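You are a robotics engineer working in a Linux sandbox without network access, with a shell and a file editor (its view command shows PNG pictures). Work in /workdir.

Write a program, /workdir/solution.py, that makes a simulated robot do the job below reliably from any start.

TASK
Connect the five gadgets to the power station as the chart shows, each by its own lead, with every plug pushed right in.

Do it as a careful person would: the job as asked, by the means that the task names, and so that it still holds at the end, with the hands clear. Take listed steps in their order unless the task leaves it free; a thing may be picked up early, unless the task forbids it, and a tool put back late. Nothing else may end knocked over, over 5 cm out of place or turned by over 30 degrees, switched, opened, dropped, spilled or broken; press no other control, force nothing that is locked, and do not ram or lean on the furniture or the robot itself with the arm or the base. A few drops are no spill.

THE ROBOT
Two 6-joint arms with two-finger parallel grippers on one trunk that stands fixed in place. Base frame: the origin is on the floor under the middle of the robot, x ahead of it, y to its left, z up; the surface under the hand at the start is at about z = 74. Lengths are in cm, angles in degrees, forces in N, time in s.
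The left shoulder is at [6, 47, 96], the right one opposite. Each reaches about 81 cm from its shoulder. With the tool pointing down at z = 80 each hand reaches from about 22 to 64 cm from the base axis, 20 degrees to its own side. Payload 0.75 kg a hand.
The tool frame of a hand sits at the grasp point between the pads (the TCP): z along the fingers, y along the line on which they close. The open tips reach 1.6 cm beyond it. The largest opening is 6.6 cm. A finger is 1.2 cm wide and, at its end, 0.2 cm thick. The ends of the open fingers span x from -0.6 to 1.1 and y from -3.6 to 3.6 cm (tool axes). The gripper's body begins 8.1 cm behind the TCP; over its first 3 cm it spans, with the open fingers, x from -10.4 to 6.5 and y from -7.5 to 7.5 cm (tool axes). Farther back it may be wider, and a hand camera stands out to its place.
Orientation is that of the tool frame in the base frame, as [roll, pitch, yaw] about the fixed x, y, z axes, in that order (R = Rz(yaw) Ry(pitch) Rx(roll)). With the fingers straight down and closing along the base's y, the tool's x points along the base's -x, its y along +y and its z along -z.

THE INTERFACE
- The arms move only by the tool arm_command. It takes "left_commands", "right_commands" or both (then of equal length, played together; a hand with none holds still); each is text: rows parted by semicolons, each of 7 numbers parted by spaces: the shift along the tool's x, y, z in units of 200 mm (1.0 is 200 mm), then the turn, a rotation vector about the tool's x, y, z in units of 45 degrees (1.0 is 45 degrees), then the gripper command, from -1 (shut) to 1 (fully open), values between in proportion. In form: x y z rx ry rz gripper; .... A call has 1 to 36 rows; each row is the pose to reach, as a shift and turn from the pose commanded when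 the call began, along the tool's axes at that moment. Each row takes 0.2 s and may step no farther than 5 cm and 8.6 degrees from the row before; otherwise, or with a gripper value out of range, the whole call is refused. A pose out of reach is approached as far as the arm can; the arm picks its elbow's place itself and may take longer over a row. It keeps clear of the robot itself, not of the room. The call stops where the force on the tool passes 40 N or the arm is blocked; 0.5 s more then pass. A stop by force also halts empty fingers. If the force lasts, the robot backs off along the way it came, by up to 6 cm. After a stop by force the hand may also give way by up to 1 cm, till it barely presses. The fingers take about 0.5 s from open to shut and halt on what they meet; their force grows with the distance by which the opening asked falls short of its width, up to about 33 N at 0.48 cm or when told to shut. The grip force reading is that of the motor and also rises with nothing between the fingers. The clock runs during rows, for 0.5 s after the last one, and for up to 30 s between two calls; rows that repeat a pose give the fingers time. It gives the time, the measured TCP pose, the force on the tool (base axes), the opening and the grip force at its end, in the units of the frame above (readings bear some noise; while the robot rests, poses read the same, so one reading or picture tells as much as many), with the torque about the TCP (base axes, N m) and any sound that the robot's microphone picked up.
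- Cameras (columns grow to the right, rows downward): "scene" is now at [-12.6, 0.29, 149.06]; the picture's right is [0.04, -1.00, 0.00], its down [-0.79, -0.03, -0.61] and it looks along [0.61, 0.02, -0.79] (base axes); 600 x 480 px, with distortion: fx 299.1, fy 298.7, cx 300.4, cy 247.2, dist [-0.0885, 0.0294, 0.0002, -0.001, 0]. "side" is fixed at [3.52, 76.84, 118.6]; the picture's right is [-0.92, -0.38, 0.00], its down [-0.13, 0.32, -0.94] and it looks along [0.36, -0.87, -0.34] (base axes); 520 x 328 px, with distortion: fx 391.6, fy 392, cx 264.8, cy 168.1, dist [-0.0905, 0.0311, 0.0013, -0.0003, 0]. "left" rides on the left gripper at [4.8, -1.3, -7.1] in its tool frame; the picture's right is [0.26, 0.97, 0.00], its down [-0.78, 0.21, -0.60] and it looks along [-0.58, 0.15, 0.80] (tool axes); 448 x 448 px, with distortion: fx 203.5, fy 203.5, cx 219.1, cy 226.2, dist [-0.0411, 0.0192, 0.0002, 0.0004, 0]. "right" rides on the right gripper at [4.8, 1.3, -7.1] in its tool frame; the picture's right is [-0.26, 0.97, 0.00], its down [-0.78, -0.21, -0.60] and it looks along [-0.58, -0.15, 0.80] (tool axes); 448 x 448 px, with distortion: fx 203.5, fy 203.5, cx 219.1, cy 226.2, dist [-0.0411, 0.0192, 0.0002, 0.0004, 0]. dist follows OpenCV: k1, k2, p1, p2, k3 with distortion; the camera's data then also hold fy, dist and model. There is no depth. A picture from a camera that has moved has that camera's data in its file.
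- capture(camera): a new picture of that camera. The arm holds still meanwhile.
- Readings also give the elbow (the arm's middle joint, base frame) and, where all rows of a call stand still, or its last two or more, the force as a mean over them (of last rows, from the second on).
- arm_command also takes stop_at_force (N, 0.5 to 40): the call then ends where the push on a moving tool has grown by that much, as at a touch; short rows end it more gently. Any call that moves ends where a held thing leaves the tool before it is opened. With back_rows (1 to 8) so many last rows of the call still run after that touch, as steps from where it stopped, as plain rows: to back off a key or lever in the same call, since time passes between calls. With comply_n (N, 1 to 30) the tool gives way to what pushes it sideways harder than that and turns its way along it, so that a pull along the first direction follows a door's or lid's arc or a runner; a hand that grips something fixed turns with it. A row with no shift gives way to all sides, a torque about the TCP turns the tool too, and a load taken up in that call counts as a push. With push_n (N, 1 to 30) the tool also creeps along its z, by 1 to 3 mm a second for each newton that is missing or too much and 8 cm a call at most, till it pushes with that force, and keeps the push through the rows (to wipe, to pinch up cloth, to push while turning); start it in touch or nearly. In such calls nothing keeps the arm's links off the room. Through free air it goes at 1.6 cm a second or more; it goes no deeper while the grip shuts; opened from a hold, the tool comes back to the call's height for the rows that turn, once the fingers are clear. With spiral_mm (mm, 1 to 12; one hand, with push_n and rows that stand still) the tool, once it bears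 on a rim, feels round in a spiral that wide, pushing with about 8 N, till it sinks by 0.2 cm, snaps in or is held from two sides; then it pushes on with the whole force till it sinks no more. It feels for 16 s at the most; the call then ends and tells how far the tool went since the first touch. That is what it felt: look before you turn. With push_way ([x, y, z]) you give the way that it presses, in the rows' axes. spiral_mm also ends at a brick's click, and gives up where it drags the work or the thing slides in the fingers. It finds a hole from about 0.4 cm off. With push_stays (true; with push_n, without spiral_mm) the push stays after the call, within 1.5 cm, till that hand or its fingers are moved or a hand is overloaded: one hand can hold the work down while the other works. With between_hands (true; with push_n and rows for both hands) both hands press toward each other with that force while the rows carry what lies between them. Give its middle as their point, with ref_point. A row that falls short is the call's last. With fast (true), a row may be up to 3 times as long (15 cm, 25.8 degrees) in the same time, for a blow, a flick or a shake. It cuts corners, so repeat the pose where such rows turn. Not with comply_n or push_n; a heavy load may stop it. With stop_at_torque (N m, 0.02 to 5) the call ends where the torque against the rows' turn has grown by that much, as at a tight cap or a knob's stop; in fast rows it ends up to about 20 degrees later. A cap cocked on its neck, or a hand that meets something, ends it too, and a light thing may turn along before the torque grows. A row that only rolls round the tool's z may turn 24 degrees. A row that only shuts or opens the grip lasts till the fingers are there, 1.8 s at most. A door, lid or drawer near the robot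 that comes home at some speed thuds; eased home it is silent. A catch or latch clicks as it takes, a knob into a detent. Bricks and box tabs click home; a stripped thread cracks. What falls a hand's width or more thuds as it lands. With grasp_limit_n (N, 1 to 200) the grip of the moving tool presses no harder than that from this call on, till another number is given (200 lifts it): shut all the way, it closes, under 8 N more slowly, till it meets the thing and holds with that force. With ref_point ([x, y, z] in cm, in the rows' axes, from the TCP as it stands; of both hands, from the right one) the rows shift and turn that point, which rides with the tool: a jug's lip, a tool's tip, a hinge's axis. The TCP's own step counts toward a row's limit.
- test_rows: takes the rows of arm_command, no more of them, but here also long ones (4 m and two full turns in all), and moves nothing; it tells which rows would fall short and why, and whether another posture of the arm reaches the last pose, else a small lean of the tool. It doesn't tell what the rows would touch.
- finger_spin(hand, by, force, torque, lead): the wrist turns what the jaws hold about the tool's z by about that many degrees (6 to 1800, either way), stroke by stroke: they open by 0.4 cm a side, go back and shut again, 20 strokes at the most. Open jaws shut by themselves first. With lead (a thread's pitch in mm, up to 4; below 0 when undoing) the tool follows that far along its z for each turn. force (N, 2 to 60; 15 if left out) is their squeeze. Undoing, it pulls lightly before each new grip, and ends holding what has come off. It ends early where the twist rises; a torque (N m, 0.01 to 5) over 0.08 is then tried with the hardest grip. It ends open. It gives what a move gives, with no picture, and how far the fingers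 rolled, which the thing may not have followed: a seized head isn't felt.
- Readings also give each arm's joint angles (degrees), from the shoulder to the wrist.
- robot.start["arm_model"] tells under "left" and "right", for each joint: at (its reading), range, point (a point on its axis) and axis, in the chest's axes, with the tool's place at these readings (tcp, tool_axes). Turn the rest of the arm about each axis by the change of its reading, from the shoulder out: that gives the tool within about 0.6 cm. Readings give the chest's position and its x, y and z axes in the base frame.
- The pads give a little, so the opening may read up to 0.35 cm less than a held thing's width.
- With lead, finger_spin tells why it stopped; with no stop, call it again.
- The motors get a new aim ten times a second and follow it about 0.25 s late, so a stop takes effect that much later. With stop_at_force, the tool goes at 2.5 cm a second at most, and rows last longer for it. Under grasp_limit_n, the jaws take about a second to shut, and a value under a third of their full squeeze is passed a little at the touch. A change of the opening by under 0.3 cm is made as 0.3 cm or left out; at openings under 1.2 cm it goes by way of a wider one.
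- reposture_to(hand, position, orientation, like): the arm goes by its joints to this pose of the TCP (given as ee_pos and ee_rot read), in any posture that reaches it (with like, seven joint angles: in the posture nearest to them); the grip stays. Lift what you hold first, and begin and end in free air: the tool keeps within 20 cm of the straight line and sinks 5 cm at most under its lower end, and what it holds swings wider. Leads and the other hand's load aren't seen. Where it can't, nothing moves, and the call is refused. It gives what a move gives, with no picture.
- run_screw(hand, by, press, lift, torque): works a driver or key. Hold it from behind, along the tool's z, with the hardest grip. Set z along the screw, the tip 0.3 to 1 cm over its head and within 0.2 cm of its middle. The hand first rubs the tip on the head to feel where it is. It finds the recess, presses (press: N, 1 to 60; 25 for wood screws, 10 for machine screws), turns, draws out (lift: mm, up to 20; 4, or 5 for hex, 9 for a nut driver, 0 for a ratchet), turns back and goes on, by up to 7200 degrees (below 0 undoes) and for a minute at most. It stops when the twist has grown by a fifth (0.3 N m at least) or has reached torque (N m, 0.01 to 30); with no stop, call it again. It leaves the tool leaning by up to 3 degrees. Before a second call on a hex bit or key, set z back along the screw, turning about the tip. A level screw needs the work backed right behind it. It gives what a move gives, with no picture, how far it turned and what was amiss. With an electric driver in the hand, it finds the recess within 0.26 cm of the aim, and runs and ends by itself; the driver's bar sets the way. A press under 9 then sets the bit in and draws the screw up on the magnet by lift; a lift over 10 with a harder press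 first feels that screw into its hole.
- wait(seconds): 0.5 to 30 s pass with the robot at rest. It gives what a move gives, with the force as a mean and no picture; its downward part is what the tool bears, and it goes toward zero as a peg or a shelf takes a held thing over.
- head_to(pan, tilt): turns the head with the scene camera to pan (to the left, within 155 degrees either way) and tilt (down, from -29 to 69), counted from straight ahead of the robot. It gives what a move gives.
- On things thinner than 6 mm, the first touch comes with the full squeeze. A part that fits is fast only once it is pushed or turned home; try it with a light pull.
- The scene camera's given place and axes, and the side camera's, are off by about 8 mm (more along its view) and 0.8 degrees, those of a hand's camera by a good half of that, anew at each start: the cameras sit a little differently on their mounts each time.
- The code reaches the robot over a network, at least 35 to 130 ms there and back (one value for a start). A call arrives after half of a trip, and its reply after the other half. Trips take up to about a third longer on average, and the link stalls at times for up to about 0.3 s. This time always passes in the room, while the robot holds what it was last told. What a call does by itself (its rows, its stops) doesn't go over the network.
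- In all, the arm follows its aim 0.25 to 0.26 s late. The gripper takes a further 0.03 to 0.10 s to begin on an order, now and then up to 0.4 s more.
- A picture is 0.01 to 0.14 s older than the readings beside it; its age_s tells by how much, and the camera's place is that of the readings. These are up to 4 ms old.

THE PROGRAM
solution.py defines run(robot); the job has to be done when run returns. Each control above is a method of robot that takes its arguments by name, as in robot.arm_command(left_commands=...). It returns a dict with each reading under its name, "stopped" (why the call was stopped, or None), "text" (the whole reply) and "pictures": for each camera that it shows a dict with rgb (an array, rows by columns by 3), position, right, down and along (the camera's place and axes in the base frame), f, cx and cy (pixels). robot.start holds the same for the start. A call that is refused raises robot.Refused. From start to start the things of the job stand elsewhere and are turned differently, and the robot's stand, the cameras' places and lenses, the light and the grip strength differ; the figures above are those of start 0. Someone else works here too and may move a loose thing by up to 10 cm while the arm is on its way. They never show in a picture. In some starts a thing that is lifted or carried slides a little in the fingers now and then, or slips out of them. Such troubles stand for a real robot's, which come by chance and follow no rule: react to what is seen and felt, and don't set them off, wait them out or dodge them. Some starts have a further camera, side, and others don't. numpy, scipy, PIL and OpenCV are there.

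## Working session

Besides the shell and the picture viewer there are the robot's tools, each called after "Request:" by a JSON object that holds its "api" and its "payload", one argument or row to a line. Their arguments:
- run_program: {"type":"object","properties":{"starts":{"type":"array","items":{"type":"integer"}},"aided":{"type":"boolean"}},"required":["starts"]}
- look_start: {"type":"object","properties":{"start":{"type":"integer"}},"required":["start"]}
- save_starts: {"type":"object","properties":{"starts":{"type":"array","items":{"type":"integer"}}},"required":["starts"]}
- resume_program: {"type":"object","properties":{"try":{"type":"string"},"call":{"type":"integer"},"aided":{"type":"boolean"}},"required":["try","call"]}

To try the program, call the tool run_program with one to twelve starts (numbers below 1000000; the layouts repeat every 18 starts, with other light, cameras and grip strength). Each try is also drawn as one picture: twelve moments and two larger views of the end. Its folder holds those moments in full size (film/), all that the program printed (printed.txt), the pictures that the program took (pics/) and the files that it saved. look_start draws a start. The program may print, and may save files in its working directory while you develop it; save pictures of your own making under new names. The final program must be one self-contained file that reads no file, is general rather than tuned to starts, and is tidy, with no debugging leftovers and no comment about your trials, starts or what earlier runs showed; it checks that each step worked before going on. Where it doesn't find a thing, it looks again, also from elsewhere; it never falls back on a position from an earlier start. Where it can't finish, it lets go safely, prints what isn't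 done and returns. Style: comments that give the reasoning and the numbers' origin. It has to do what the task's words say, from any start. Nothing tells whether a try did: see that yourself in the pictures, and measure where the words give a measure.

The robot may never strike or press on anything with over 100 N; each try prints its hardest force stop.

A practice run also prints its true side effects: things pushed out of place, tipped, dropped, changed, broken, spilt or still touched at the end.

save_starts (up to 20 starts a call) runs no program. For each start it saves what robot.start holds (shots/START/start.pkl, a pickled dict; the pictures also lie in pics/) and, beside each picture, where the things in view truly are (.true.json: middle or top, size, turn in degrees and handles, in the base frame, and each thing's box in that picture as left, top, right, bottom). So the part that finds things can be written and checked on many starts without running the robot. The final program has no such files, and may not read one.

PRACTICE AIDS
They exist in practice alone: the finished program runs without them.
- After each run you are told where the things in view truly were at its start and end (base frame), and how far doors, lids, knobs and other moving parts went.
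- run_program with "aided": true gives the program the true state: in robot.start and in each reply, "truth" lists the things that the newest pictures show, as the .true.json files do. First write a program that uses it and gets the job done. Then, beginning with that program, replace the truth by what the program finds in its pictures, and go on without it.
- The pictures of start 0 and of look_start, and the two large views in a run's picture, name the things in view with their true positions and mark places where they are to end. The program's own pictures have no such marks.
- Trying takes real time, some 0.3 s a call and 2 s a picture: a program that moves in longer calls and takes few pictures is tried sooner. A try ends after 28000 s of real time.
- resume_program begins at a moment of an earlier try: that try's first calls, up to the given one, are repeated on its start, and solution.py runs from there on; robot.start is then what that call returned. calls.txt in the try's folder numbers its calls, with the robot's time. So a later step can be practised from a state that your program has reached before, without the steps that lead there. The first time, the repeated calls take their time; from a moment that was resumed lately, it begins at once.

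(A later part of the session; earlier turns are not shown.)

View /workdir/tmp/m0.png

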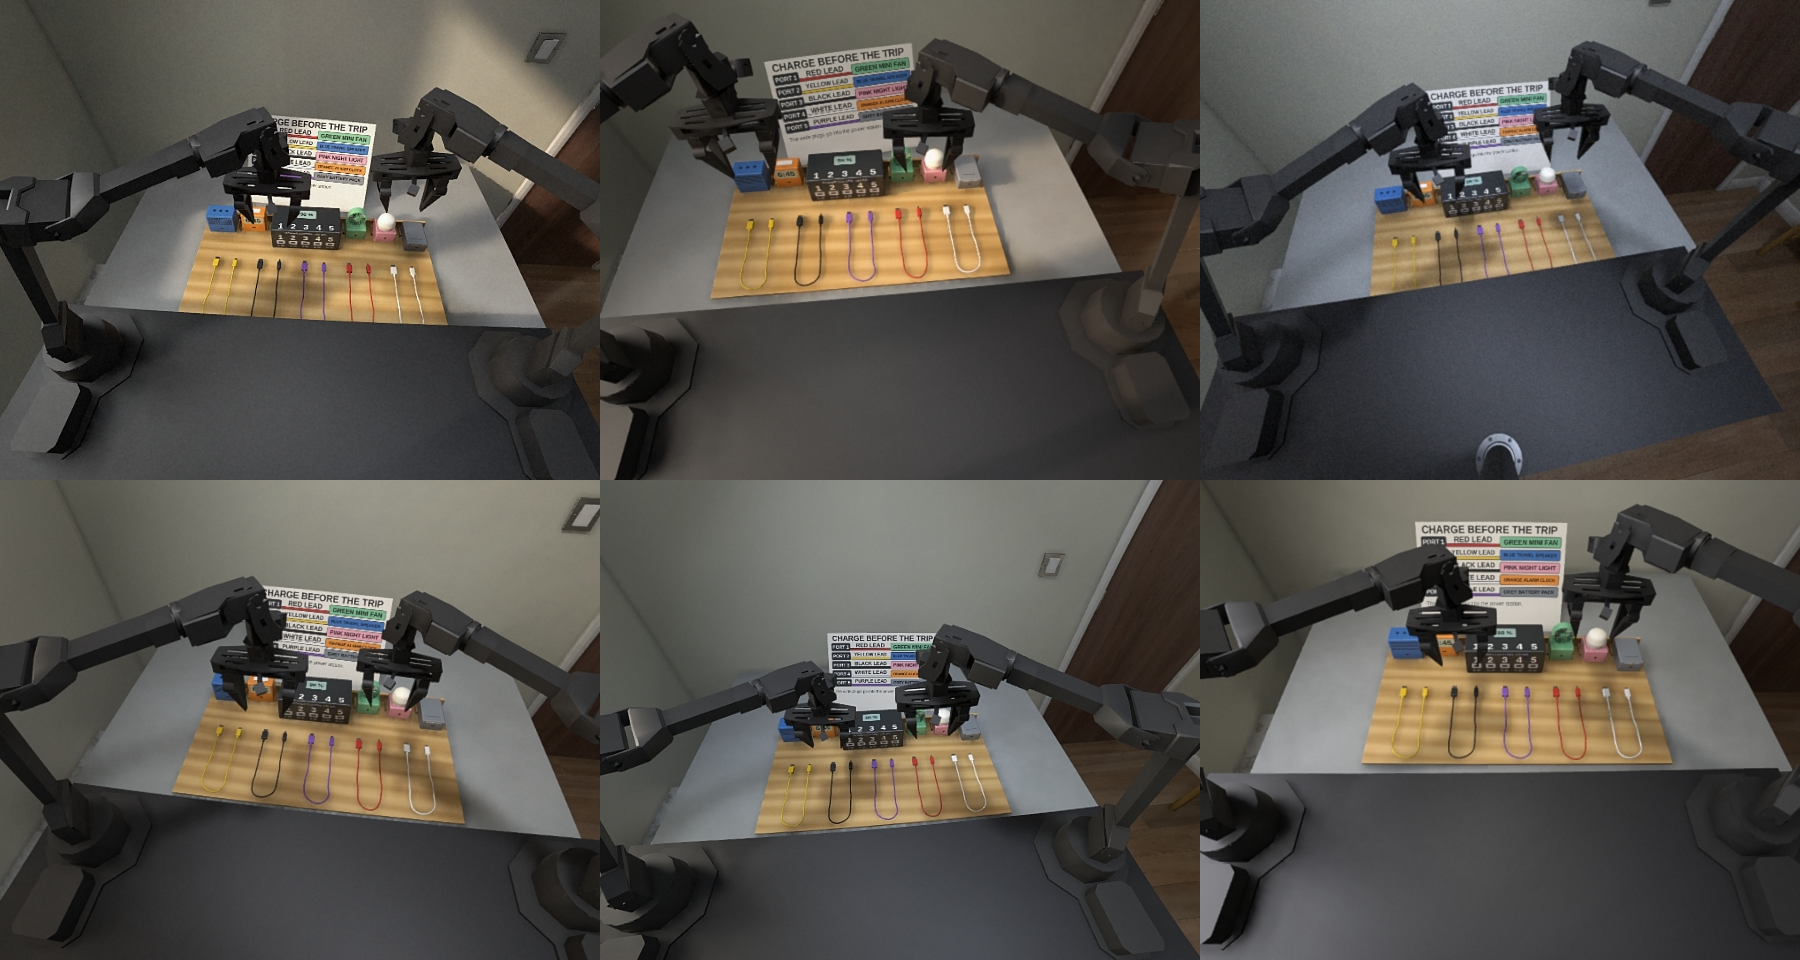

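```bash
cd /workdir; python3 -c "
import pickle, json, cv2, numpy as np, glob
for s in (7,10,11,14,17):
    for f in glob.glob(f'shots/{s}/pics/*.true.json'):
        for x in json.load(open(f))['things']:
            if 'plug' not in x['name'] and 'lead' not in x['name']: print(s,f[-20:],x)
for s in range(18):
    d=pickle.load(open(f'shots/{s}/start.pkl','rb'))
    print(s,[(c,p['rgb'].shape[:2],p['f'],p['cx'],p['cy'],p['dist'][0]) for c,p in d['pictures'].items()])
ims=[]
for s in range(6,18):
    d=pickle.load(open(f'shots/{s}/start.pkl','rb'))
    ims.append(d['pictures']['scene']['rgb'][:360])
m=np.vstack([np.hstack(ims[i*3:i*3+3]) for i in range(4)])
cv2.imwrite('tmp/m1.png',m[:,:,::-1])
"
```

```text
7 s/000_side.true.json {'name': 'power station', 'centre': [51.9, 6.5, 79.1], 'size': [21.0, 11.0, 8.5], 'yaw': -90.0, 'tilt': 0, 'foot_top_z': [74.9, 83.4], 'box': [154, 147, 227, 225]}
7 /000_scene.true.json {'name': 'power station', 'centre': [51.9, 6.5, 79.1], 'size': [21.0, 11.0, 8.5], 'yaw': -90.0, 'tilt': 0, 'foot_top_z': [74.9, 83.4], 'box': [258, 222, 330, 268]}
7 /000_right.true.json {'name': 'power station', 'centre': [51.9, 6.5, 79.1], 'size': [21.0, 11.0, 8.5], 'yaw': -90.0, 'tilt': 0, 'foot_top_z': [74.9, 83.4], 'box': [260, 176, 377, 259]}
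7 s/000_left.true.json {'name': 'power station', 'centre': [51.9, 6.5, 79.1], 'size': [21.0, 11.0, 8.5], 'yaw': -90.0, 'tilt': 0, 'foot_top_z': [74.9, 83.4], 'box': [27, 137, 198, 250]}
10 s/000_side.true.json {'name': 'night light', 'centre': [54.8, -22.6, 79.5], 'size': [6.6, 6.6, 9.2], 'yaw': -89.0, 'tilt': 0, 'foot_top_z': [74.9, 84.1], 'box': [224, 163, 246, 194]}
10 /000_scene.true.json {'name': 'night light', 'centre': [54.8, -22.6, 79.5], 'size': [6.6, 6.6, 9.2], 'yaw': -89.0, 'tilt': 0, 'foot_top_z': [74.9, 84.1], 'box': [391, 148, 416, 178]}
10 /000_right.true.json {'name': 'night light', 'centre': [54.8, -22.6, 79.5], 'size': [6.6, 6.6, 9.2], 'yaw': -89.0, 'tilt': 0, 'foot_top_z': [74.9, 84.1], 'box': [207, 189, 255, 247]}
10 s/000_left.true.json {'name': 'night light', 'centre': [54.8, -22.6, 79.5], 'size': [6.6, 6.6, 9.2], 'yaw': -89.0, 'tilt': 0, 'foot_top_z': [74.9, 84.1], 'box': [-12, 172, 19, 202]}
11 s/000_side.true.json {'name': 'night light', 'centre': [53.3, -29.5, 79.5], 'size': [6.6, 6.6, 9.2], 'yaw': -90.0, 'tilt': 0, 'foot_top_z': [74.9, 84.1], 'box': [367, 204, 414, 253]}
11 /000_scene.true.json {'name': 'night light', 'centre': [53.3, -29.5, 79.5], 'size': [6.6, 6.6, 9.2], 'yaw': -90.0, 'tilt': 0, 'foot_top_z': [74.9, 84.1], 'box': [311, 200, 335, 229]}
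11 /000_right.true.json {'name': 'night light', 'centre': [53.3, -29.5, 79.5], 'size': [6.6, 6.6, 9.2], 'yaw': -90.0, 'tilt': 0, 'foot_top_z': [74.9, 84.1], 'box': [207, 177, 249, 226]}
11 s/000_left.true.json {'name': 'night light', 'centre': [53.3, -29.5, 79.5], 'size': [6.6, 6.6, 9.2], 'yaw': -90.0, 'tilt': 0, 'foot_top_z': [74.9, 84.1], 'box': [-12, 180, 27, 188]}
14 s/000_side.true.json {'name': 'alarm clock', 'centre': [56.0, 17.7, 78.8], 'size': [7.8, 4.5, 7.8], 'yaw': -91.0, 'tilt': 0, 'foot_top_z': [74.9, 82.7], 'box': [103, 196, 147, 247]}
14 /000_scene.true.json {'name': 'alarm clock', 'centre': [56.0, 17.7, 78.8], 'size': [7.8, 4.5, 7.8], 'yaw': -91.0, 'tilt': 0, 'foot_top_z': [74.9, 82.7], 'box': [268, 245, 290, 267]}
14 /000_right.true.json {'name': 'alarm clock', 'centre': [56.0, 17.7, 78.8], 'size': [7.8, 4.5, 7.8], 'yaw': -91.0, 'tilt': 0, 'foot_top_z': [74.9, 82.7]}
14 s/000_left.true.json {'name': 'alarm clock', 'centre': [56.0, 17.7, 78.8], 'size': [7.8, 4.5, 7.8], 'yaw': -91.0, 'tilt': 0, 'foot_top_z': [74.9, 82.7], 'box': [170, 209, 220, 258]}
17 s/000_side.true.json {'name': 'night light', 'centre': [58.3, -24.5, 79.5], 'size': [6.6, 6.6, 9.2], 'yaw': -90.0, 'tilt': 0, 'foot_top_z': [74.9, 84.1], 'box': [199, 165, 221, 196]}
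17 /000_scene.true.json {'name': 'night light', 'centre': [58.3, -24.5, 79.5], 'size': [6.6, 6.6, 9.2], 'yaw': -90.0, 'tilt': 0, 'foot_top_z': [74.9, 84.1], 'box': [376, 156, 404, 191]}
17 /000_right.true.json {'name': 'night light', 'centre': [58.3, -24.5, 79.5], 'size': [6.6, 6.6, 9.2], 'yaw': -90.0, 'tilt': 0, 'foot_top_z': [74.9, 84.1], 'box': [201, 221, 240, 271]}
17 s/000_left.true.json {'name': 'night light', 'centre': [58.3, -24.5, 79.5], 'size': [6.6, 6.6, 9.2], 'yaw': -90.0, 'tilt': 0, 'foot_top_z': [74.9, 84.1]}
0 [('scene', (480, 600), 299.1, 300.4, 247.2, np.float64(-0.0885)), ('right', (448, 448), 203.5, 219.1, 226.2, np.float64(-0.0411)), ('left', (448, 448), 203.5, 219.1, 226.2, np.float64(-0.0411)), ('side', (328, 520), 391.6, 264.8, 168.1, np.float64(-0.0905))]
1 [('scene', (480, 600), 341.4, 300.4, 247.2, np.float64(-0.0885)), ('right', (448, 448), 203.5, 219.1, 226.2, np.float64(-0.0411)), ('left', (448, 448), 203.5, 219.1, 226.2, np.float64(-0.0411)), ('side', (328, 520), 413.4, 264.8, 168.1, np.float64(-0.0905))]
2 [('scene', (480, 600), 277.7, 300.4, 247.2, np.float64(-0.0885)), ('right', (448, 448), 203.5, 219.1, 226.2, np.float64(-0.0411)), ('left', (448, 448), 203.5, 219.1, 226.2, np.float64(-0.0411)), ('side', (328, 520), 400.6, 264.8, 168.1, np.float64(-0.0905))]
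3 [('scene', (480, 600), 326.7, 300.4, 247.2, np.float64(-0.0885)), ('right', (448, 448), 203.5, 219.1, 226.2, np.float64(-0.0411)), ('left', (448, 448), 203.5, 219.1, 226.2, np.float64(-0.0411)), ('side', (328, 520), 395.8, 264.8, 168.1, np.float64(-0.0905))]
4 [('scene', (480, 600), 279.7, 300.4, 247.2, np.float64(-0.0885)), ('right', (448, 448), 203.5, 219.1, 226.2, np.float64(-0.0411)), ('left', (448, 448), 203.5, 219.1, 226.2, np.float64(-0.0411)), ('side', (328, 520), 382.1, 264.8, 168.1, np.float64(-0.0905))]
5 [('scene', (480, 600), 346.9, 300.4, 247.2, np.float64(-0.0885)), ('right', (448, 448), 203.5, 219.1, 226.2, np.float64(-0.0411)), ('left', (448, 448), 203.5, 219.1, 226.2, np.float64(-0.0411)), ('side', (328, 520), 384.1, 264.8, 168.1, np.float64(-0.0905))]
6 [('scene', (480, 600), 347.4, 300.4, 247.2, np.float64(-0.0885)), ('right', (448, 448), 203.5, 219.1, 226.2, np.float64(-0.0411)), ('left', (448, 448), 203.5, 219.1, 226.2, np.float64(-0.0411)), ('side', (328, 520), 392.9, 264.8, 168.1, np.float64(-0.0905))]
7 [('scene', (480, 600), 310.4, 300.4, 247.2, np.float64(-0.0885)), ('right', (448, 448), 203.5, 219.1, 226.2, np.float64(-0.0411)), ('left', (448, 448), 203.5, 219.1, 226.2, np.float64(-0.0411)), ('side', (328, 520), 381.2, 264.8, 168.1, np.float64(-0.0905))]
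8 [('scene', (480, 600), 279.6, 300.4, 247.2, np.float64(-0.0885)), ('right', (448, 448), 203.5, 219.1, 226.2, np.float64(-0.0411)), ('left', (448, 448), 203.5, 219.1, 226.2, np.float64(-0.0411)), ('side', (328, 520), 367.0, 264.8, 168.1, np.float64(-0.0905))]
9 [('scene', (480, 600), 269.1, 300.4, 247.2, np.float64(-0.0885)), ('right', (448, 448), 203.5, 219.1, 226.2, np.float64(-0.0411)), ('left', (448, 448), 203.5, 219.1, 226.2, np.float64(-0.0411)), ('side', (328, 520), 400.5, 264.8, 168.1, np.float64(-0.0905))]
10 [('scene', (480, 600), 276.2, 300.4, 247.2, np.float64(-0.0885)), ('right', (448, 448), 203.5, 219.1, 226.2, np.float64(-0.0411)), ('left', (448, 448), 203.5, 219.1, 226.2, np.float64(-0.0411)), ('side', (328, 520), 403.7, 264.8, 168.1, np.float64(-0.0905))]
11 [('scene', (480, 600), 282.3, 300.4, 247.2, np.float64(-0.0885)), ('right', (448, 448), 203.5, 219.1, 226.2, np.float64(-0.0411)), ('left', (448, 448), 203.5, 219.1, 226.2, np.float64(-0.0411)), ('side', (328, 520), 413.4, 264.8, 168.1, np.float64(-0.0905))]
12 [('scene', (480, 600), 345.4, 300.4, 247.2, np.float64(-0.0885)), ('right', (448, 448), 203.5, 219.1, 226.2, np.float64(-0.0411)), ('left', (448, 448), 203.5, 219.1, 226.2, np.float64(-0.0411)), ('side', (328, 520), 408.0, 264.8, 168.1, np.float64(-0.0905))]
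13 [('scene', (480, 600), 263.7, 300.4, 247.2, np.float64(-0.0885)), ('right', (448, 448), 203.5, 219.1, 226.2, np.float64(-0.0411)), ('left', (448, 448), 203.5, 219.1, 226.2, np.float64(-0.0411)), ('side', (328, 520), 379.4, 264.8, 168.1, np.float64(-0.0905))]
14 [('scene', (480, 600), 250.1, 300.4, 247.2, np.float64(-0.0885)), ('right', (448, 448), 203.5, 219.1, 226.2, np.float64(-0.0411)), ('left', (448, 448), 203.5, 219.1, 226.2, np.float64(-0.0411)), ('side', (328, 520), 413.4, 264.8, 168.1, np.float64(-0.0905))]
15 [('scene', (480, 600), 278.8, 300.4, 247.2, np.float64(-0.0885)), ('right', (448, 448), 203.5, 219.1, 226.2, np.float64(-0.0411)), ('left', (448, 448), 203.5, 219.1, 226.2, np.float64(-0.0411)), ('side', (328, 520), 413.4, 264.8, 168.1, np.float64(-0.0905))]
16 [('scene', (480, 600), 317.0, 300.4, 247.2, np.float64(-0.0885)), ('right', (448, 448), 203.5, 219.1, 226.2, np.float64(-0.0411)), ('left', (448, 448), 203.5, 219.1, 226.2, np.float64(-0.0411)), ('side', (328, 520), 398.1, 264.8, 168.1, np.float64(-0.0905))]
17 [('scene', (480, 600), 346.6, 300.4, 247.2, np.float64(-0.0885)), ('right', (448, 448), 203.5, 219.1, 226.2, np.float64(-0.0411)), ('left', (448, 448), 203.5, 219.1, 226.2, np.float64(-0.0411)), ('side', (328, 520), 413.4, 264.8, 168.1, np.float64(-0.0905))]
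```

View /workdir/tmp/m1.png

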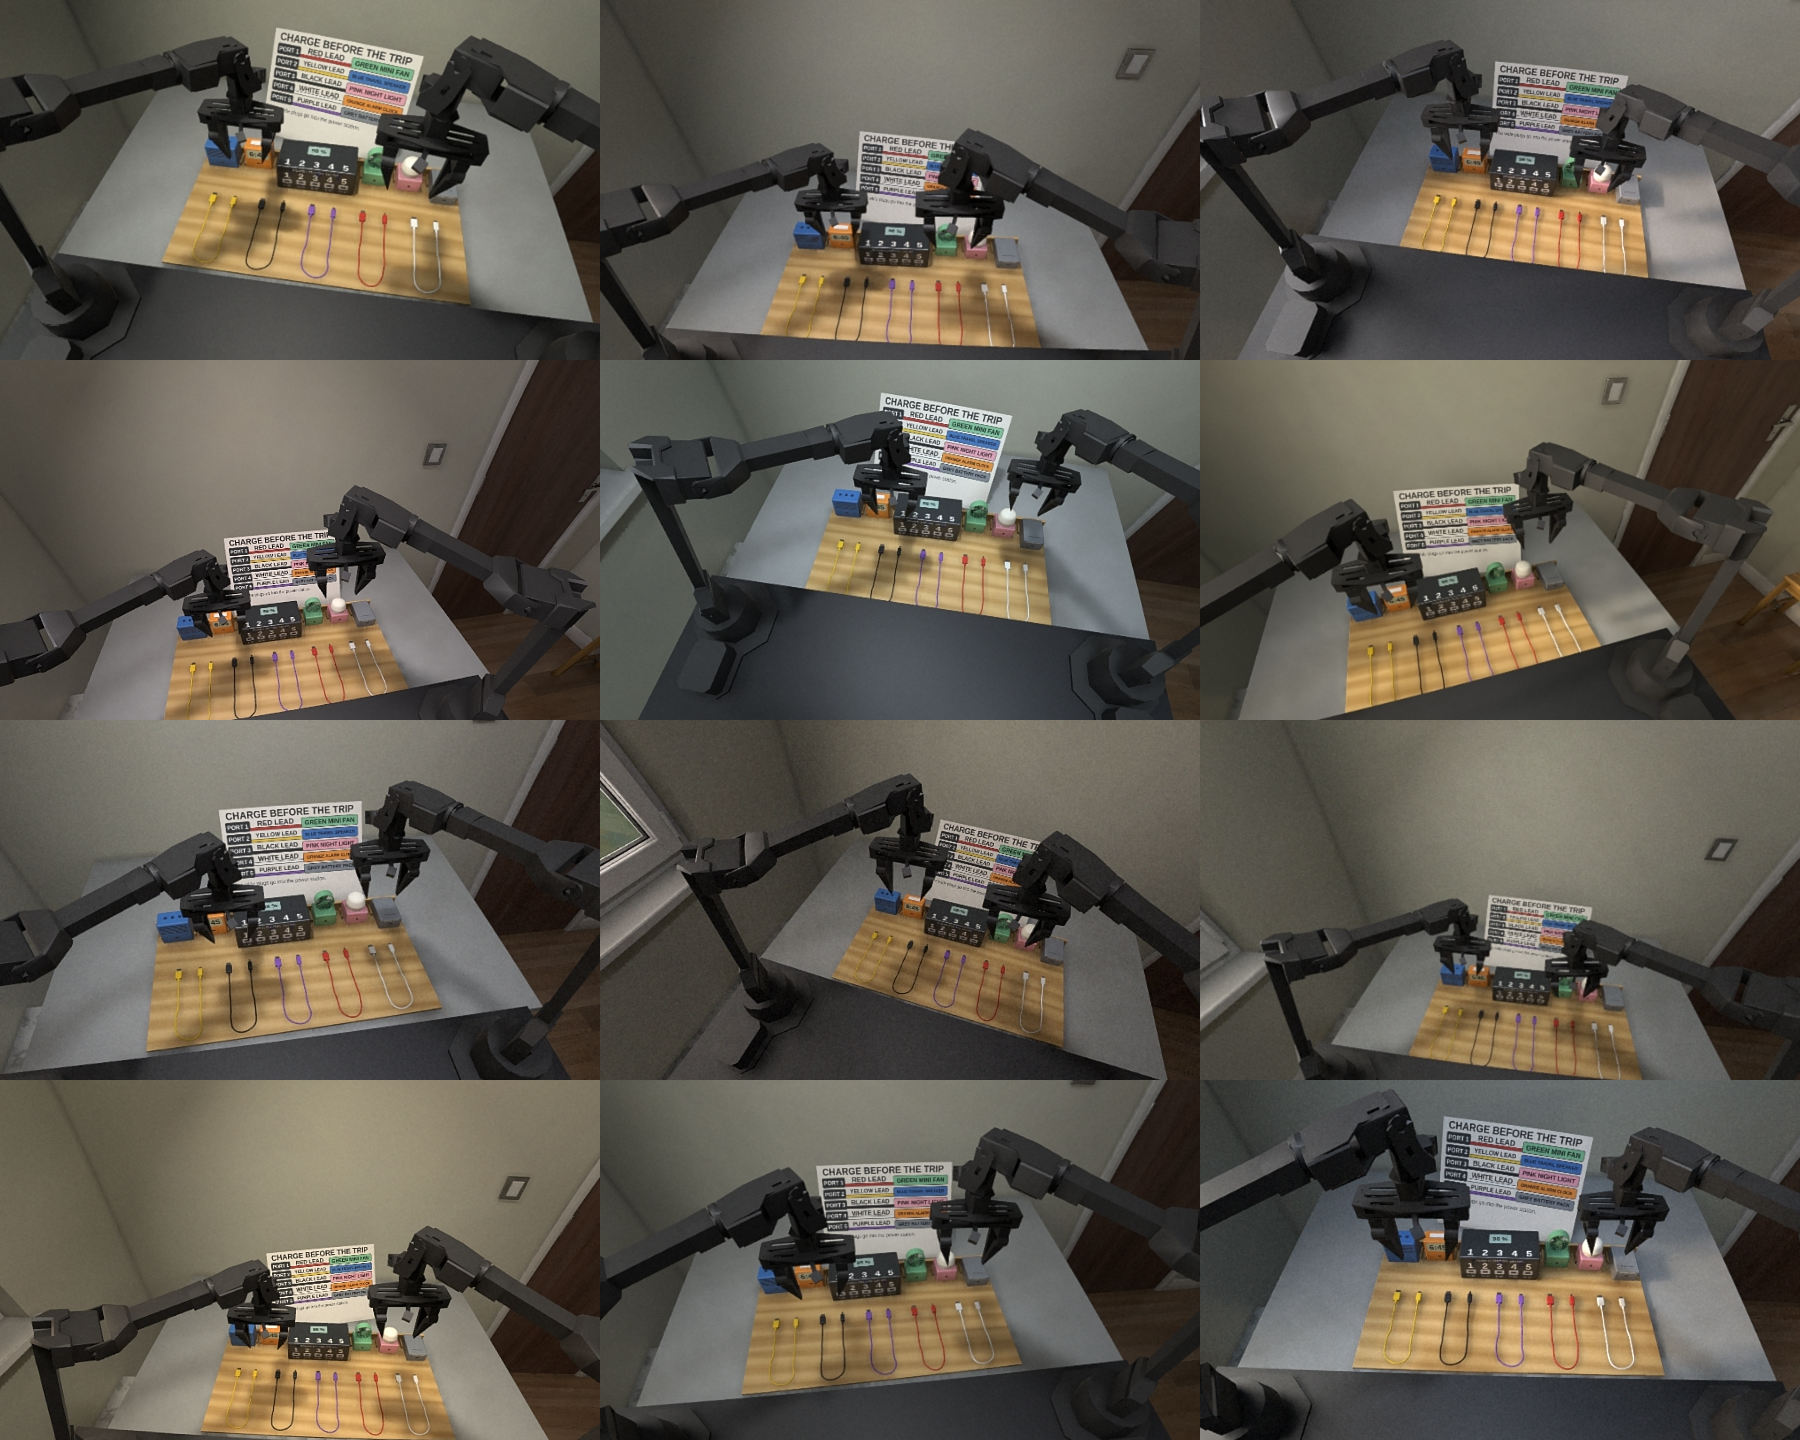

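```bash
cd /workdir; cat > solution.py <<'EOF'
import numpy as np, time, pickle, os
from scipy.spatial.transform import Rotation as Rot

def RM(rpy): return Rot.from_euler('xyz', rpy, degrees=True).as_matrix()
DOWN = np.diag([-1.,1.,-1.])
def tilt(a, yaw=0):
    return Rot.from_euler('z', yaw, degrees=True).as_matrix() @ Rot.from_euler('y', -a, degrees=True).as_matrix() @ DOWN

class Arm:
    def __init__(s, robot, h):
        s.r=robot; s.h=h
        s.p=np.array(robot.start[h+'_ee_pos']); s.R=RM(robot.start[h+'_ee_rot']); s.g=1
    def go(s,p,R=None,g=None,step=3.,hold=1,**kw):
        R=s.R if R is None else R; g=s.g if g is None else g
        d=s.R.T@(np.array(p,float)-s.p); w=Rot.from_matrix(s.R.T@R).as_rotvec(degrees=True)
        n=max(1,int(np.ceil(max(np.linalg.norm(d)/step,np.linalg.norm(w)/7))))
        rows=[np.r_[d*min(1,(i+1)/n)/20,w*min(1,(i+1)/n)/45,g] for i in range(n+hold)]
        t=time.time()
        o=s.r.arm_command(**{s.h+'_commands':';'.join(' '.join('%.5f'%v for v in r) for r in rows)},**kw)
        s.p=np.array(p,float); s.R=R; s.g=g
        print(s.h,'go',np.round(p,2),'->',o[s.h+'_ee_pos'],o[s.h+'_ee_rot'],o[s.h+'_wrist_force'],o[s.h+'_finger_gap'],o['stopped'],list(o['pictures']),'%.1f'%(time.time()-t))
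        return o

def run(robot):
    print(os.getcwd(), dir(robot))
    L=Arm(robot,'left'); R=Arm(robot,'right')
    log=[]
    def cap(c):
        t=time.time(); o=robot.capture(camera=c); log.append((c,dict(o))); print('cap',c,list(o['pictures']),time.time()-t, [x['name'] for x in o.get('truth',[]) if 'plug' not in x['name'] and 'lead' not in x['name']])
        for x in o.get('truth',[]):
            if 'plug' not in x['name'] and 'lead' not in x['name']: print('   ',x)
    o=L.go([30,40,100],tilt(0)); print(o['text']); print(o.keys())
    R.go([30,-40,100],tilt(0))
    cap('scene')
    L.go([42,26,86],tilt(30)); L.go([46,26,81],tilt(30)); cap('left')
    L.go([46,17,81],tilt(30)); cap('left')
    L.go([41,2,81],tilt(30)); cap('left')
    L.go([34,28,80],tilt(30)); cap('left'); cap('side')
    L.go([34,22,80],tilt(30),g=-0.5); cap('left'); cap('side')
    L.go([30,40,100],tilt(0))
    R.go([42,-33,86],tilt(30)); R.go([44,-33,81],tilt(30)); cap('right')
    R.go([46,-24.5,81],tilt(30)); cap('right')
    R.go([46,-16.5,81],tilt(30)); cap('right')
    R.go([41,-4,81],tilt(30),g=-1); cap('right'); cap('scene')
    R.go([40,-2,98],tilt(45),g=1); cap('right')
    pickle.dump(log,open('log.pkl','wb'))
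EOF
```

```text
(no output)
```

Request:
{"api": "run_program", "payload": {
  "starts": [0],
  "aided": true
}}

```text
start 0: the program ran to its end; ended at 29 s after 29 calls; force stops 1, the hardest at 50 N; side effects: none; picture: runs/003_start0/film.png
truly, at the start (base frame, cm): red charging lead middle [27.2, -15.5, 75.1]; red wide plug middle [38.6, -12.6, 75.3], turned -90.0 degrees; red small plug middle [38.6, -18.4, 75.5], turned -90.0 degrees; yellow charging lead middle [27.2, 25.0, 75.1]; yellow wide plug middle [38.6, 27.9, 75.3], turned -90.0 degrees; yellow small plug middle [38.5, 22.1, 75.3], turned -90.0 degrees; black charging lead middle [27.2, 11.5, 75.1]; black wide plug middle [38.6, 14.4, 75.3], turned -90.0 degrees; black small plug middle [38.6, 8.6, 75.5], turned -90.0 degrees; white charging lead middle [27.2, -29.0, 75.1]; white wide plug middle [38.6, -26.1, 75.3], turned -90.0 degrees; white small plug middle [38.5, -31.9, 75.3], turned -90.0 degrees; purple charging lead middle [27.2, -2.0, 75.1]; purple wide plug middle [38.6, 0.9, 75.3], turned -90.0 degrees; purple small plug middle [38.5, -4.9, 75.3], turned -90.0 degrees; charging board middle [37.7, -2.0, 76.0], turned -90.0 degrees
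truly, at the end (base frame, cm): red charging lead middle [27.2, -15.5, 75.1]; red wide plug middle [38.6, -12.6, 75.3], turned -90.0 degrees; red small plug middle [38.6, -18.4, 75.5], turned -90.0 degrees; yellow charging lead middle [27.2, 25.0, 75.1]; yellow wide plug middle [38.6, 27.9, 75.3], turned -90.0 degrees; yellow small plug middle [38.5, 22.1, 75.3], turned -90.0 degrees; black charging lead middle [27.2, 11.5, 75.1]; black wide plug middle [38.6, 14.4, 75.3], turned -90.0 degrees; black small plug middle [38.6, 8.6, 75.5], turned -90.0 degrees; white charging lead middle [27.2, -29.0, 75.1]; white wide plug middle [38.6, -26.1, 75.3], turned -90.0 degrees; white small plug middle [38.5, -31.9, 75.3], turned -90.0 degrees; purple charging lead middle [27.2, -2.0, 75.1]; purple wide plug middle [38.6, 0.9, 75.3], turned -90.0 degrees; purple small plug middle [38.5, -4.9, 75.3], turned -90.0 degrees; power station middle [51.2, 0.9, 79.1], turned -90.0 degrees
28.5, 78.6], 'size': [9.0, 5.5, 7.5], 'yaw': -90.0, 'tilt': 0, 'foot_top_z': [74.9, 82.4]}
left go [34 22 80] -> [38.67, 37.17, 81.41] [179.8, 29.7, -178.8] [-9.8, 6.3, 3.7] 1.65 None [] 0.3
cap left ['left'] 0.46108102798461914 ['travel speaker']
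    {'name': 'travel speaker', 'centre': [53.8, 28.5, 78.6], 'size': [9.0, 5.5, 7.5], 'yaw': -90.0, 'tilt': 0, 'foot_top_z': [74.9, 82.4]}
cap side ['side'] 0.32677555084228516 ['travel speaker']
    {'name': 'travel speaker', 'centre': [53.8, 28.5, 78.6], 'size': [9.0, 5.5, 7.5], 'yaw': -90.0, 'tilt': 0, 'foot_top_z': [74.9, 82.4]}
left go [ 30  40 100] -> [34.47, 54.66, 101.09] [-179.9, -0.1, -178.8] [-12.2, -4.5, -7.0] 1.65 None [] 0.8
right go [ 42 -33  86] -> [42.15, -33.17, 85.84] [179.8, 29.8, 179.6] [-1.1, 0.7, 5.6] 6.61 None [] 0.6
right go [ 44 -33  81] -> [43.55, -33.14, 80.43] [-179.9, 29.2, 179.9] [-9.8, -3.2, 7.5] 6.61 None [] 0.5
cap right ['right'] 0.4954991340637207 ['battery pack']
    {'name': 'battery pack', 'centre': [51.6, -34.0, 76.9], 'size': [6.8, 10.0, 4.0], 'yaw': -90.0, 'tilt': 0, 'foot_top_z': [74.9, 78.9]}
right go [ 46.  -24.5  81. ] -> [45.73, -24.65, 80.71] [-180.0, 29.3, 179.7] [-9.7, -8.4, 3.3] 6.61 None [] 0.4
cap right ['right'] 0.3546624183654785 ['night light']
    {'name': 'night light', 'centre': [53.3, -24.5, 79.5], 'size': [6.6, 6.6, 9.2], 'yaw': -90.0, 'tilt': 0, 'foot_top_z': [74.9, 84.1]}
right go [ 46.  -16.5  81. ] -> [45.9, -16.86, 80.59] [-179.9, 29.3, 179.7] [-10.5, -11.4, 4.0] 6.61 None [] 0.4
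cap right ['right'] 0.35414743423461914 ['mini fan']
    {'name': 'mini fan', 'centre': [53.6, -15.0, 80.0], 'size': [6.6, 6.0, 10.2], 'yaw': -90.0, 'tilt': 0, 'foot_top_z': [74.9, 85.1]}
right go [41 -4 81] -> [40.92, -4.45, 80.61] [-179.5, 29.5, -179.8] [-7.8, -15.9, 3.0] 0.0 None [] 0.4
cap right ['right'] 0.48134684562683105 ['charging board']
    {'name': 'charging board', 'centre': [37.7, -2.0, 76.0], 'size': [74.0, 40.0, 4.1], 'yaw': -90.0, 'tilt': 0, 'foot_top_z': [74.0, 78.1]}
cap scene ['scene'] 0.4460313320159912 ['charging board']
    {'name': 'charging board', 'centre': [37.7, -2.0, 76.0], 'size': [74.0, 40.0, 4.1], 'yaw': -90.0, 'tilt': 0, 'foot_top_z': [74.0, 78.1]}
right go [40 -2 98] -> [40.05, -2.55, 95.2] [-176.7, 43.2, -177.9] [1.5, 0.7, -8.3] 6.61 None [] 0.5
cap right ['right'] 0.3804914951324463 ['power station']
    {'name': 'power station', 'centre': [51.2, 0.9, 79.1], 'size': [21.0, 11.0, 8.5], 'yaw': -90.0, 'tilt': 0, 'foot_top_z': [74.9, 83.4]}
```

```bash
cd /workdir; ls runs/003_start0 runs/003_start0/pics; head -70 runs/003_start0/printed.txt | cut -c1-400; cat runs/003_start0/calls.txt | cut -c1-200 | head -20
```

```text
runs/003_start0:
calls.txt
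film
film.png
log.pkl
pics
printed.txt
solution.py

runs/003_start0/pics:
000_left.json
000_left.png
000_right.json
000_right.png
000_scene.json
000_scene.png
000_side.json
000_side.png
004_scene.json
004_scene.png
007_left.json
007_left.png
010_left.json
010_left.png
012_left.json
012_left.png
014_left.json
014_left.png
015_side.json
015_side.png
018_left.json
018_left.png
019_side.json
019_side.png
024_right.json
024_right.png
026_right.json
026_right.png
028_right.json
028_right.png
031_right.json
031_right.png
032_scene.json
032_scene.png
034_right.json
034_right.png
/workdir/runs/003_start0 ['Refused', '__class__', '__delattr__', '__dict__', '__dir__', '__doc__', '__eq__', '__firstlineno__', '__format__', '__ge__', '__getattr__', '__getattribute__', '__getstate__', '__gt__', '__hash__', '__init__', '__init_subclass__', '__le__', '__lt__', '__module__', '__ne__', '__new__', '__reduce__', '__reduce_ex__', '__repr__', '__setattr__', '__sizeof__', '__static_attri
left go [ 30  40 100] -> [30.23, 40.04, 99.85] [-179.4, -0.8, -180.0] [12.2, -3.9, 5.0] 6.61 None [] 0.7
time: 3.1
left_ee_pos: [30.23, 40.04, 99.85]
left_ee_rot: [-179.4, -0.8, -180.0]
left_wrist_force: [12.2, -3.9, 5.0]
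left_torque: [0.16, 0.36, 0.01]
left_finger_gap: 6.61
left_grip_force: 0.0
left_joint angles: [15.4, -18.5, 0.0, 121.1, 0.8, 78.1, 15.2]
left_elbow: [2.3, 48.01, 126.3]
right_ee_pos: [30.35, -18.23, 109.7]
right_ee_rot: [-179.5, -0.3, -179.8]
right_wrist_force: [-1.1, -2.4, -1.8]
right_torque: [0.19, -0.03, 0.07]
right_finger_gap: 6.61
right_grip_force: 0.1
right_joint angles: [49.8, 4.3, 0.0, 77.6, -0.1, 98.6, 49.5]
right_elbow: [11.29, -40.71, 125.5]
left joints allow a turn about the tool's z of: [190.0, -160.0]
chest position: [-0.01, -0.01, 96.0]
chest axes: [[1.0, 0.0, 0.0], [0.0, 1.0, 0.0], [0.0, 0.0, 1.0]]
head pan, tilt: [2.1, 52.4]
dict_keys(['stopped', 'text', 'time', 'left_ee_pos', 'left_ee_rot', 'left_wrist_force', 'left_torque', 'left_finger_gap', 'left_grip_force', 'left_joint angles', 'left_elbow', 'right_ee_pos', 'right_ee_rot', 'right_wrist_force', 'right_torque', 'right_finger_gap', 'right_grip_force', 'right_joint angles', 'right_elbow', "left joints allow a turn about the tool's z of", 'chest position', 'chest axe
right go [ 30 -40 100] -> [30.07, -39.97, 99.66] [179.9, -0.7, 180.0] [12.9, 5.4, 3.6] 6.61 None [] 0.5
cap scene ['scene'] 0.643294095993042 ['battery pack']
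    {'name': 'battery pack', 'centre': [51.6, -34.0, 76.9], 'size': [6.8, 10.0, 4.0], 'yaw': -90.0, 'tilt': 0, 'foot_top_z': [74.9, 78.9]}
left go [42 26 86] -> [41.55, 26.26, 86.11] [-179.6, 29.7, -179.7] [-9.1, 7.8, 2.9] 6.61 None [] 0.5
left go [46 26 81] -> [45.57, 25.97, 81.13] [-179.6, 29.7, -180.0] [-11.7, 6.6, 5.3] 6.61 None [] 0.3
cap left ['left'] 0.42566967010498047 ['travel speaker']
    {'name': 'travel speaker', 'centre': [53.8, 28.5, 78.6], 'size': [9.0, 5.5, 7.5], 'yaw': -90.0, 'tilt': 0, 'foot_top_z': [74.9, 82.4]}
left go [46 17 81] -> [46.2, 17.56, 81.59] [-179.8, 29.8, -179.7] [-15.3, 17.5, 5.0] 6.54 None [] 0.4
cap left ['left'] 0.5463254451751709 ['alarm clock']
    {'name': 'alarm clock', 'centre': [54.3, 18.0, 78.8], 'size': [7.8, 4.5, 7.8], 'yaw': -90.0, 'tilt': 0, 'foot_top_z': [74.9, 82.7]}
left go [41  2 81] -> [46.17, 17.57, 81.68] [177.9, 29.5, -179.6] [1.0, -2.7, 5.0] 6.44 stopped in row 3 (left hand): the force on the tool passed its limit at 50 N (the readings are from after the stop); the commanded pose is now the measured one [] 0.6
cap left ['left'] 0.4322998523712158 ['alarm clock']
    {'name': 'alarm clock', 'centre': [54.3, 18.0, 78.8], 'size': [7.8, 4.5, 7.8], 'yaw': -90.0, 'tilt': 0, 'foot_top_z': [74.9, 82.7]}
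left go [34 28 80] -> [38.97, 42.97, 80.78] [179.6, 29.3, -179.1] [13.0, -4.7, -5.6] 6.61 None [] 0.8
cap left ['left'] 0.35776638984680176 ['travel speaker']
    {'name': 'travel speaker', 'centre': [53.8, 28.5, 78.6], 'size': [9.0, 5.5, 7.5], 'yaw': -90.0, 'tilt': 0, 'foot_top_z': [74.9, 82.4]}
cap side ['side'] 0.3020448684692383 ['travel speaker']
    {'name': 'travel speaker', 'centre': [53.8, 28.5, 78.6], 'size': [9.0, 5.5, 7.5], 'yaw': -90.0, 'tilt': 0, 'foot_top_z': [74.9, 82.4]}
left go [34 22 80] -> [38.67, 37.17, 81.41] [179.8, 29.7, -178.8] [-9.8, 6.3, 3.7] 1.65 None [] 0.3
cap left ['left'] 0.46108102798461914 ['travel speaker']
    {'name': 'travel speaker', 'centre': [53.8, 28.5, 78.6], 'size': [9.0, 5.5, 7.5], 'yaw': -90.0, 'tilt': 0, 'foot_top_z': [74.9, 82.4]}
cap side ['side'] 0.32677555084228516 ['travel speaker']
    {'name': 'travel speaker', 'centre': [53.8, 28.5, 78.6], 'size': [9.0, 5.5, 7.5], 'yaw': -90.0, 'tilt': 0, 'foot_top_z': [74.9, 82.4]}
left go [ 30  40 100] -> [34.47, 54.66, 101.09] [-179.9, -0.1, -178.8] [-12.2, -4.5, -7.0] 1.65 None [] 0.8
right go [ 42 -33  86] -> [42.15, -33.17, 85.84] [179.8, 29.8, 179.6] [-1.1, 0.7, 5.6] 6.61 None [] 0.6
right go [ 44 -33  81] -> [43.55, -33.14, 80.43] [-179.9, 29.2, 179.9] [-9.8, -3.2, 7.5] 6.61 None [] 0.5
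cap right ['right'] 0.4954991340637207 ['battery pack']
    {'name': 'battery pack', 'centre': [51.6, -34.0, 76.9], 'size': [6.8, 10.0, 4.0], 'yaw': -90.0, 'tilt': 0, 'foot_top_z': [74.9, 78.9]}
right go [ 46.  -24.5  81. ] -> [45.73, -24.65, 80.71] [-180.0, 29.3, 179.7] [-9.7, -8.4, 3.3] 6.61 None [] 0.4
cap right ['right'] 0.3546624183654785 ['night light']
    {'name': 'night light', 'centre': [53.3, -24.5, 79.5], 'size': [6.6, 6.6, 9.2], 'yaw': -90.0, 'tilt': 0, 'foot_top_z': [74.9, 84.1]}
right go [ 46.  -16.5  81. ] -> [45.9, -16.86, 80.59] [-179.9, 29.3, 179.7] [-10.5, -11.4, 4.0] 6.61 None [] 0.4
cap right ['right'] 0.35414743423461914 ['mini fan']
    {'name': 'mini fan', 'centre': [53.6, -15.0, 80.0], 'size': [6.6, 6.0, 10.2], 'yaw': -90.0, 'tilt': 0, 'foot_top_z': [74.9, 85.1]}
right go [41 -4 81] -> [40.92, -4.45, 80.61] [-179.5, 29.5, -179.8] [-7.8, -15.9, 3.0] 0.0 None [] 0.4
cap right ['right'] 0.48134684562683105 ['charging board']
    {'name': 'charging board', 'centre': [37.7, -2.0, 76.0], 'size': [74.0, 40.0, 4.1], 'yaw': -90.0, 'tilt': 0, 'foot_top_z': [74.0, 78.1]}
cap scene ['scene'] 0.4460313320159912 ['charging board']
    {'name': 'charging board', 'centre': [37.7, -2.0, 76.0], 'size': [74.0, 40.0, 4.1], 'yaw': -90.0, 'tilt': 0, 'foot_top_z': [74.0, 78.1]}
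right go [40 -2 98] -> [40.05, -2.55, 95.2] [-176.7, 43.2, -177.9] [1.5, 0.7, -8.3] 6.61 None [] 0.5
cap right ['right'] 0.3804914951324463 ['power station']
    {'name': 'power station', 'centre': [51.2, 0.9, 79.1], 'size': [21.0, 11.0, 8.5], 'yaw': -90.0, 'tilt': 0, 'foot_top_z': [74.9, 83.4]}
1 3.1 s arm_command
2 5.5 s arm_command
3 5.5 s capture
4 7.9 s arm_command
5 9.3 s arm_command
6 9.4 s capture
7 10.8 s arm_command
8 10.9 s capture
9 11.9 s arm_command
10 11.9 s capture
11 14.5 s arm_command
12 14.6 s capture
13 14.7 s capture
14 15.9 s arm_command
15 16.0 s capture
16 16.1 s capture
17 18.9 s arm_command
18 21.1 s arm_command
19 22.3 s arm_command
20 22.4 s capture
```

View /workdir/runs/003_start0/film.png

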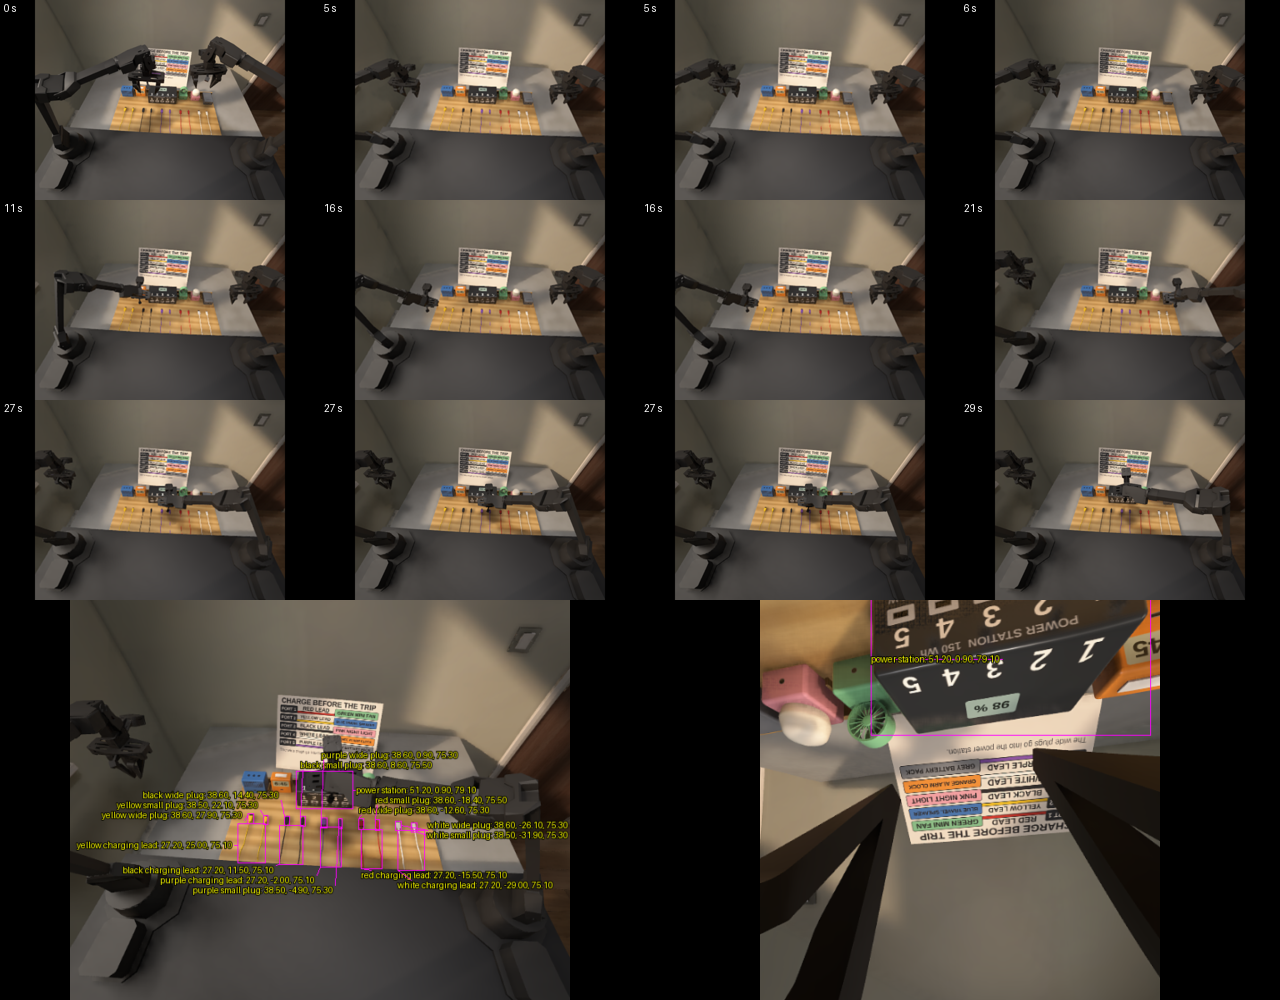

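```bash
cd /workdir; cat > tools.py <<'EOF'
import cv2, numpy as np, sys
def mont(files,out,cols=3,sc=1,rot=True,crop=None):
    ims=[]
    for f in files:
        im=cv2.imread(f) if isinstance(f,str) else f
        if crop: im=im[crop[1]:crop[3],crop[0]:crop[2]]
        if rot: im=im[::-1,::-1]
        im=cv2.resize(im,None,fx=sc,fy=sc,interpolation=cv2.INTER_CUBIC).copy()
        if isinstance(f,str): cv2.putText(im,f.split('/')[-1],(3,14),0,0.45,(0,255,0),1)
        ims.append(im)
    h=max(i.shape[0] for i in ims); w=max(i.shape[1] for i in ims)
    ims=[np.pad(i,((0,h-i.shape[0]),(0,w-i.shape[1]),(0,0))) for i in ims]
    while len(ims)%cols: ims.append(np.zeros_like(ims[0]))
    cv2.imwrite(out,np.vstack([np.hstack(ims[i:i+cols]) for i in range(0,len(ims),cols)]))
EOF
python3 -c "
from tools import *
d='runs/003_start0/pics/'
mont([d+x+'.png' for x in ['007_left','010_left','024_right','026_right','028_right','031_right']],'tmp/a.png',3,1.4)
"
```

```text
(no output)
```

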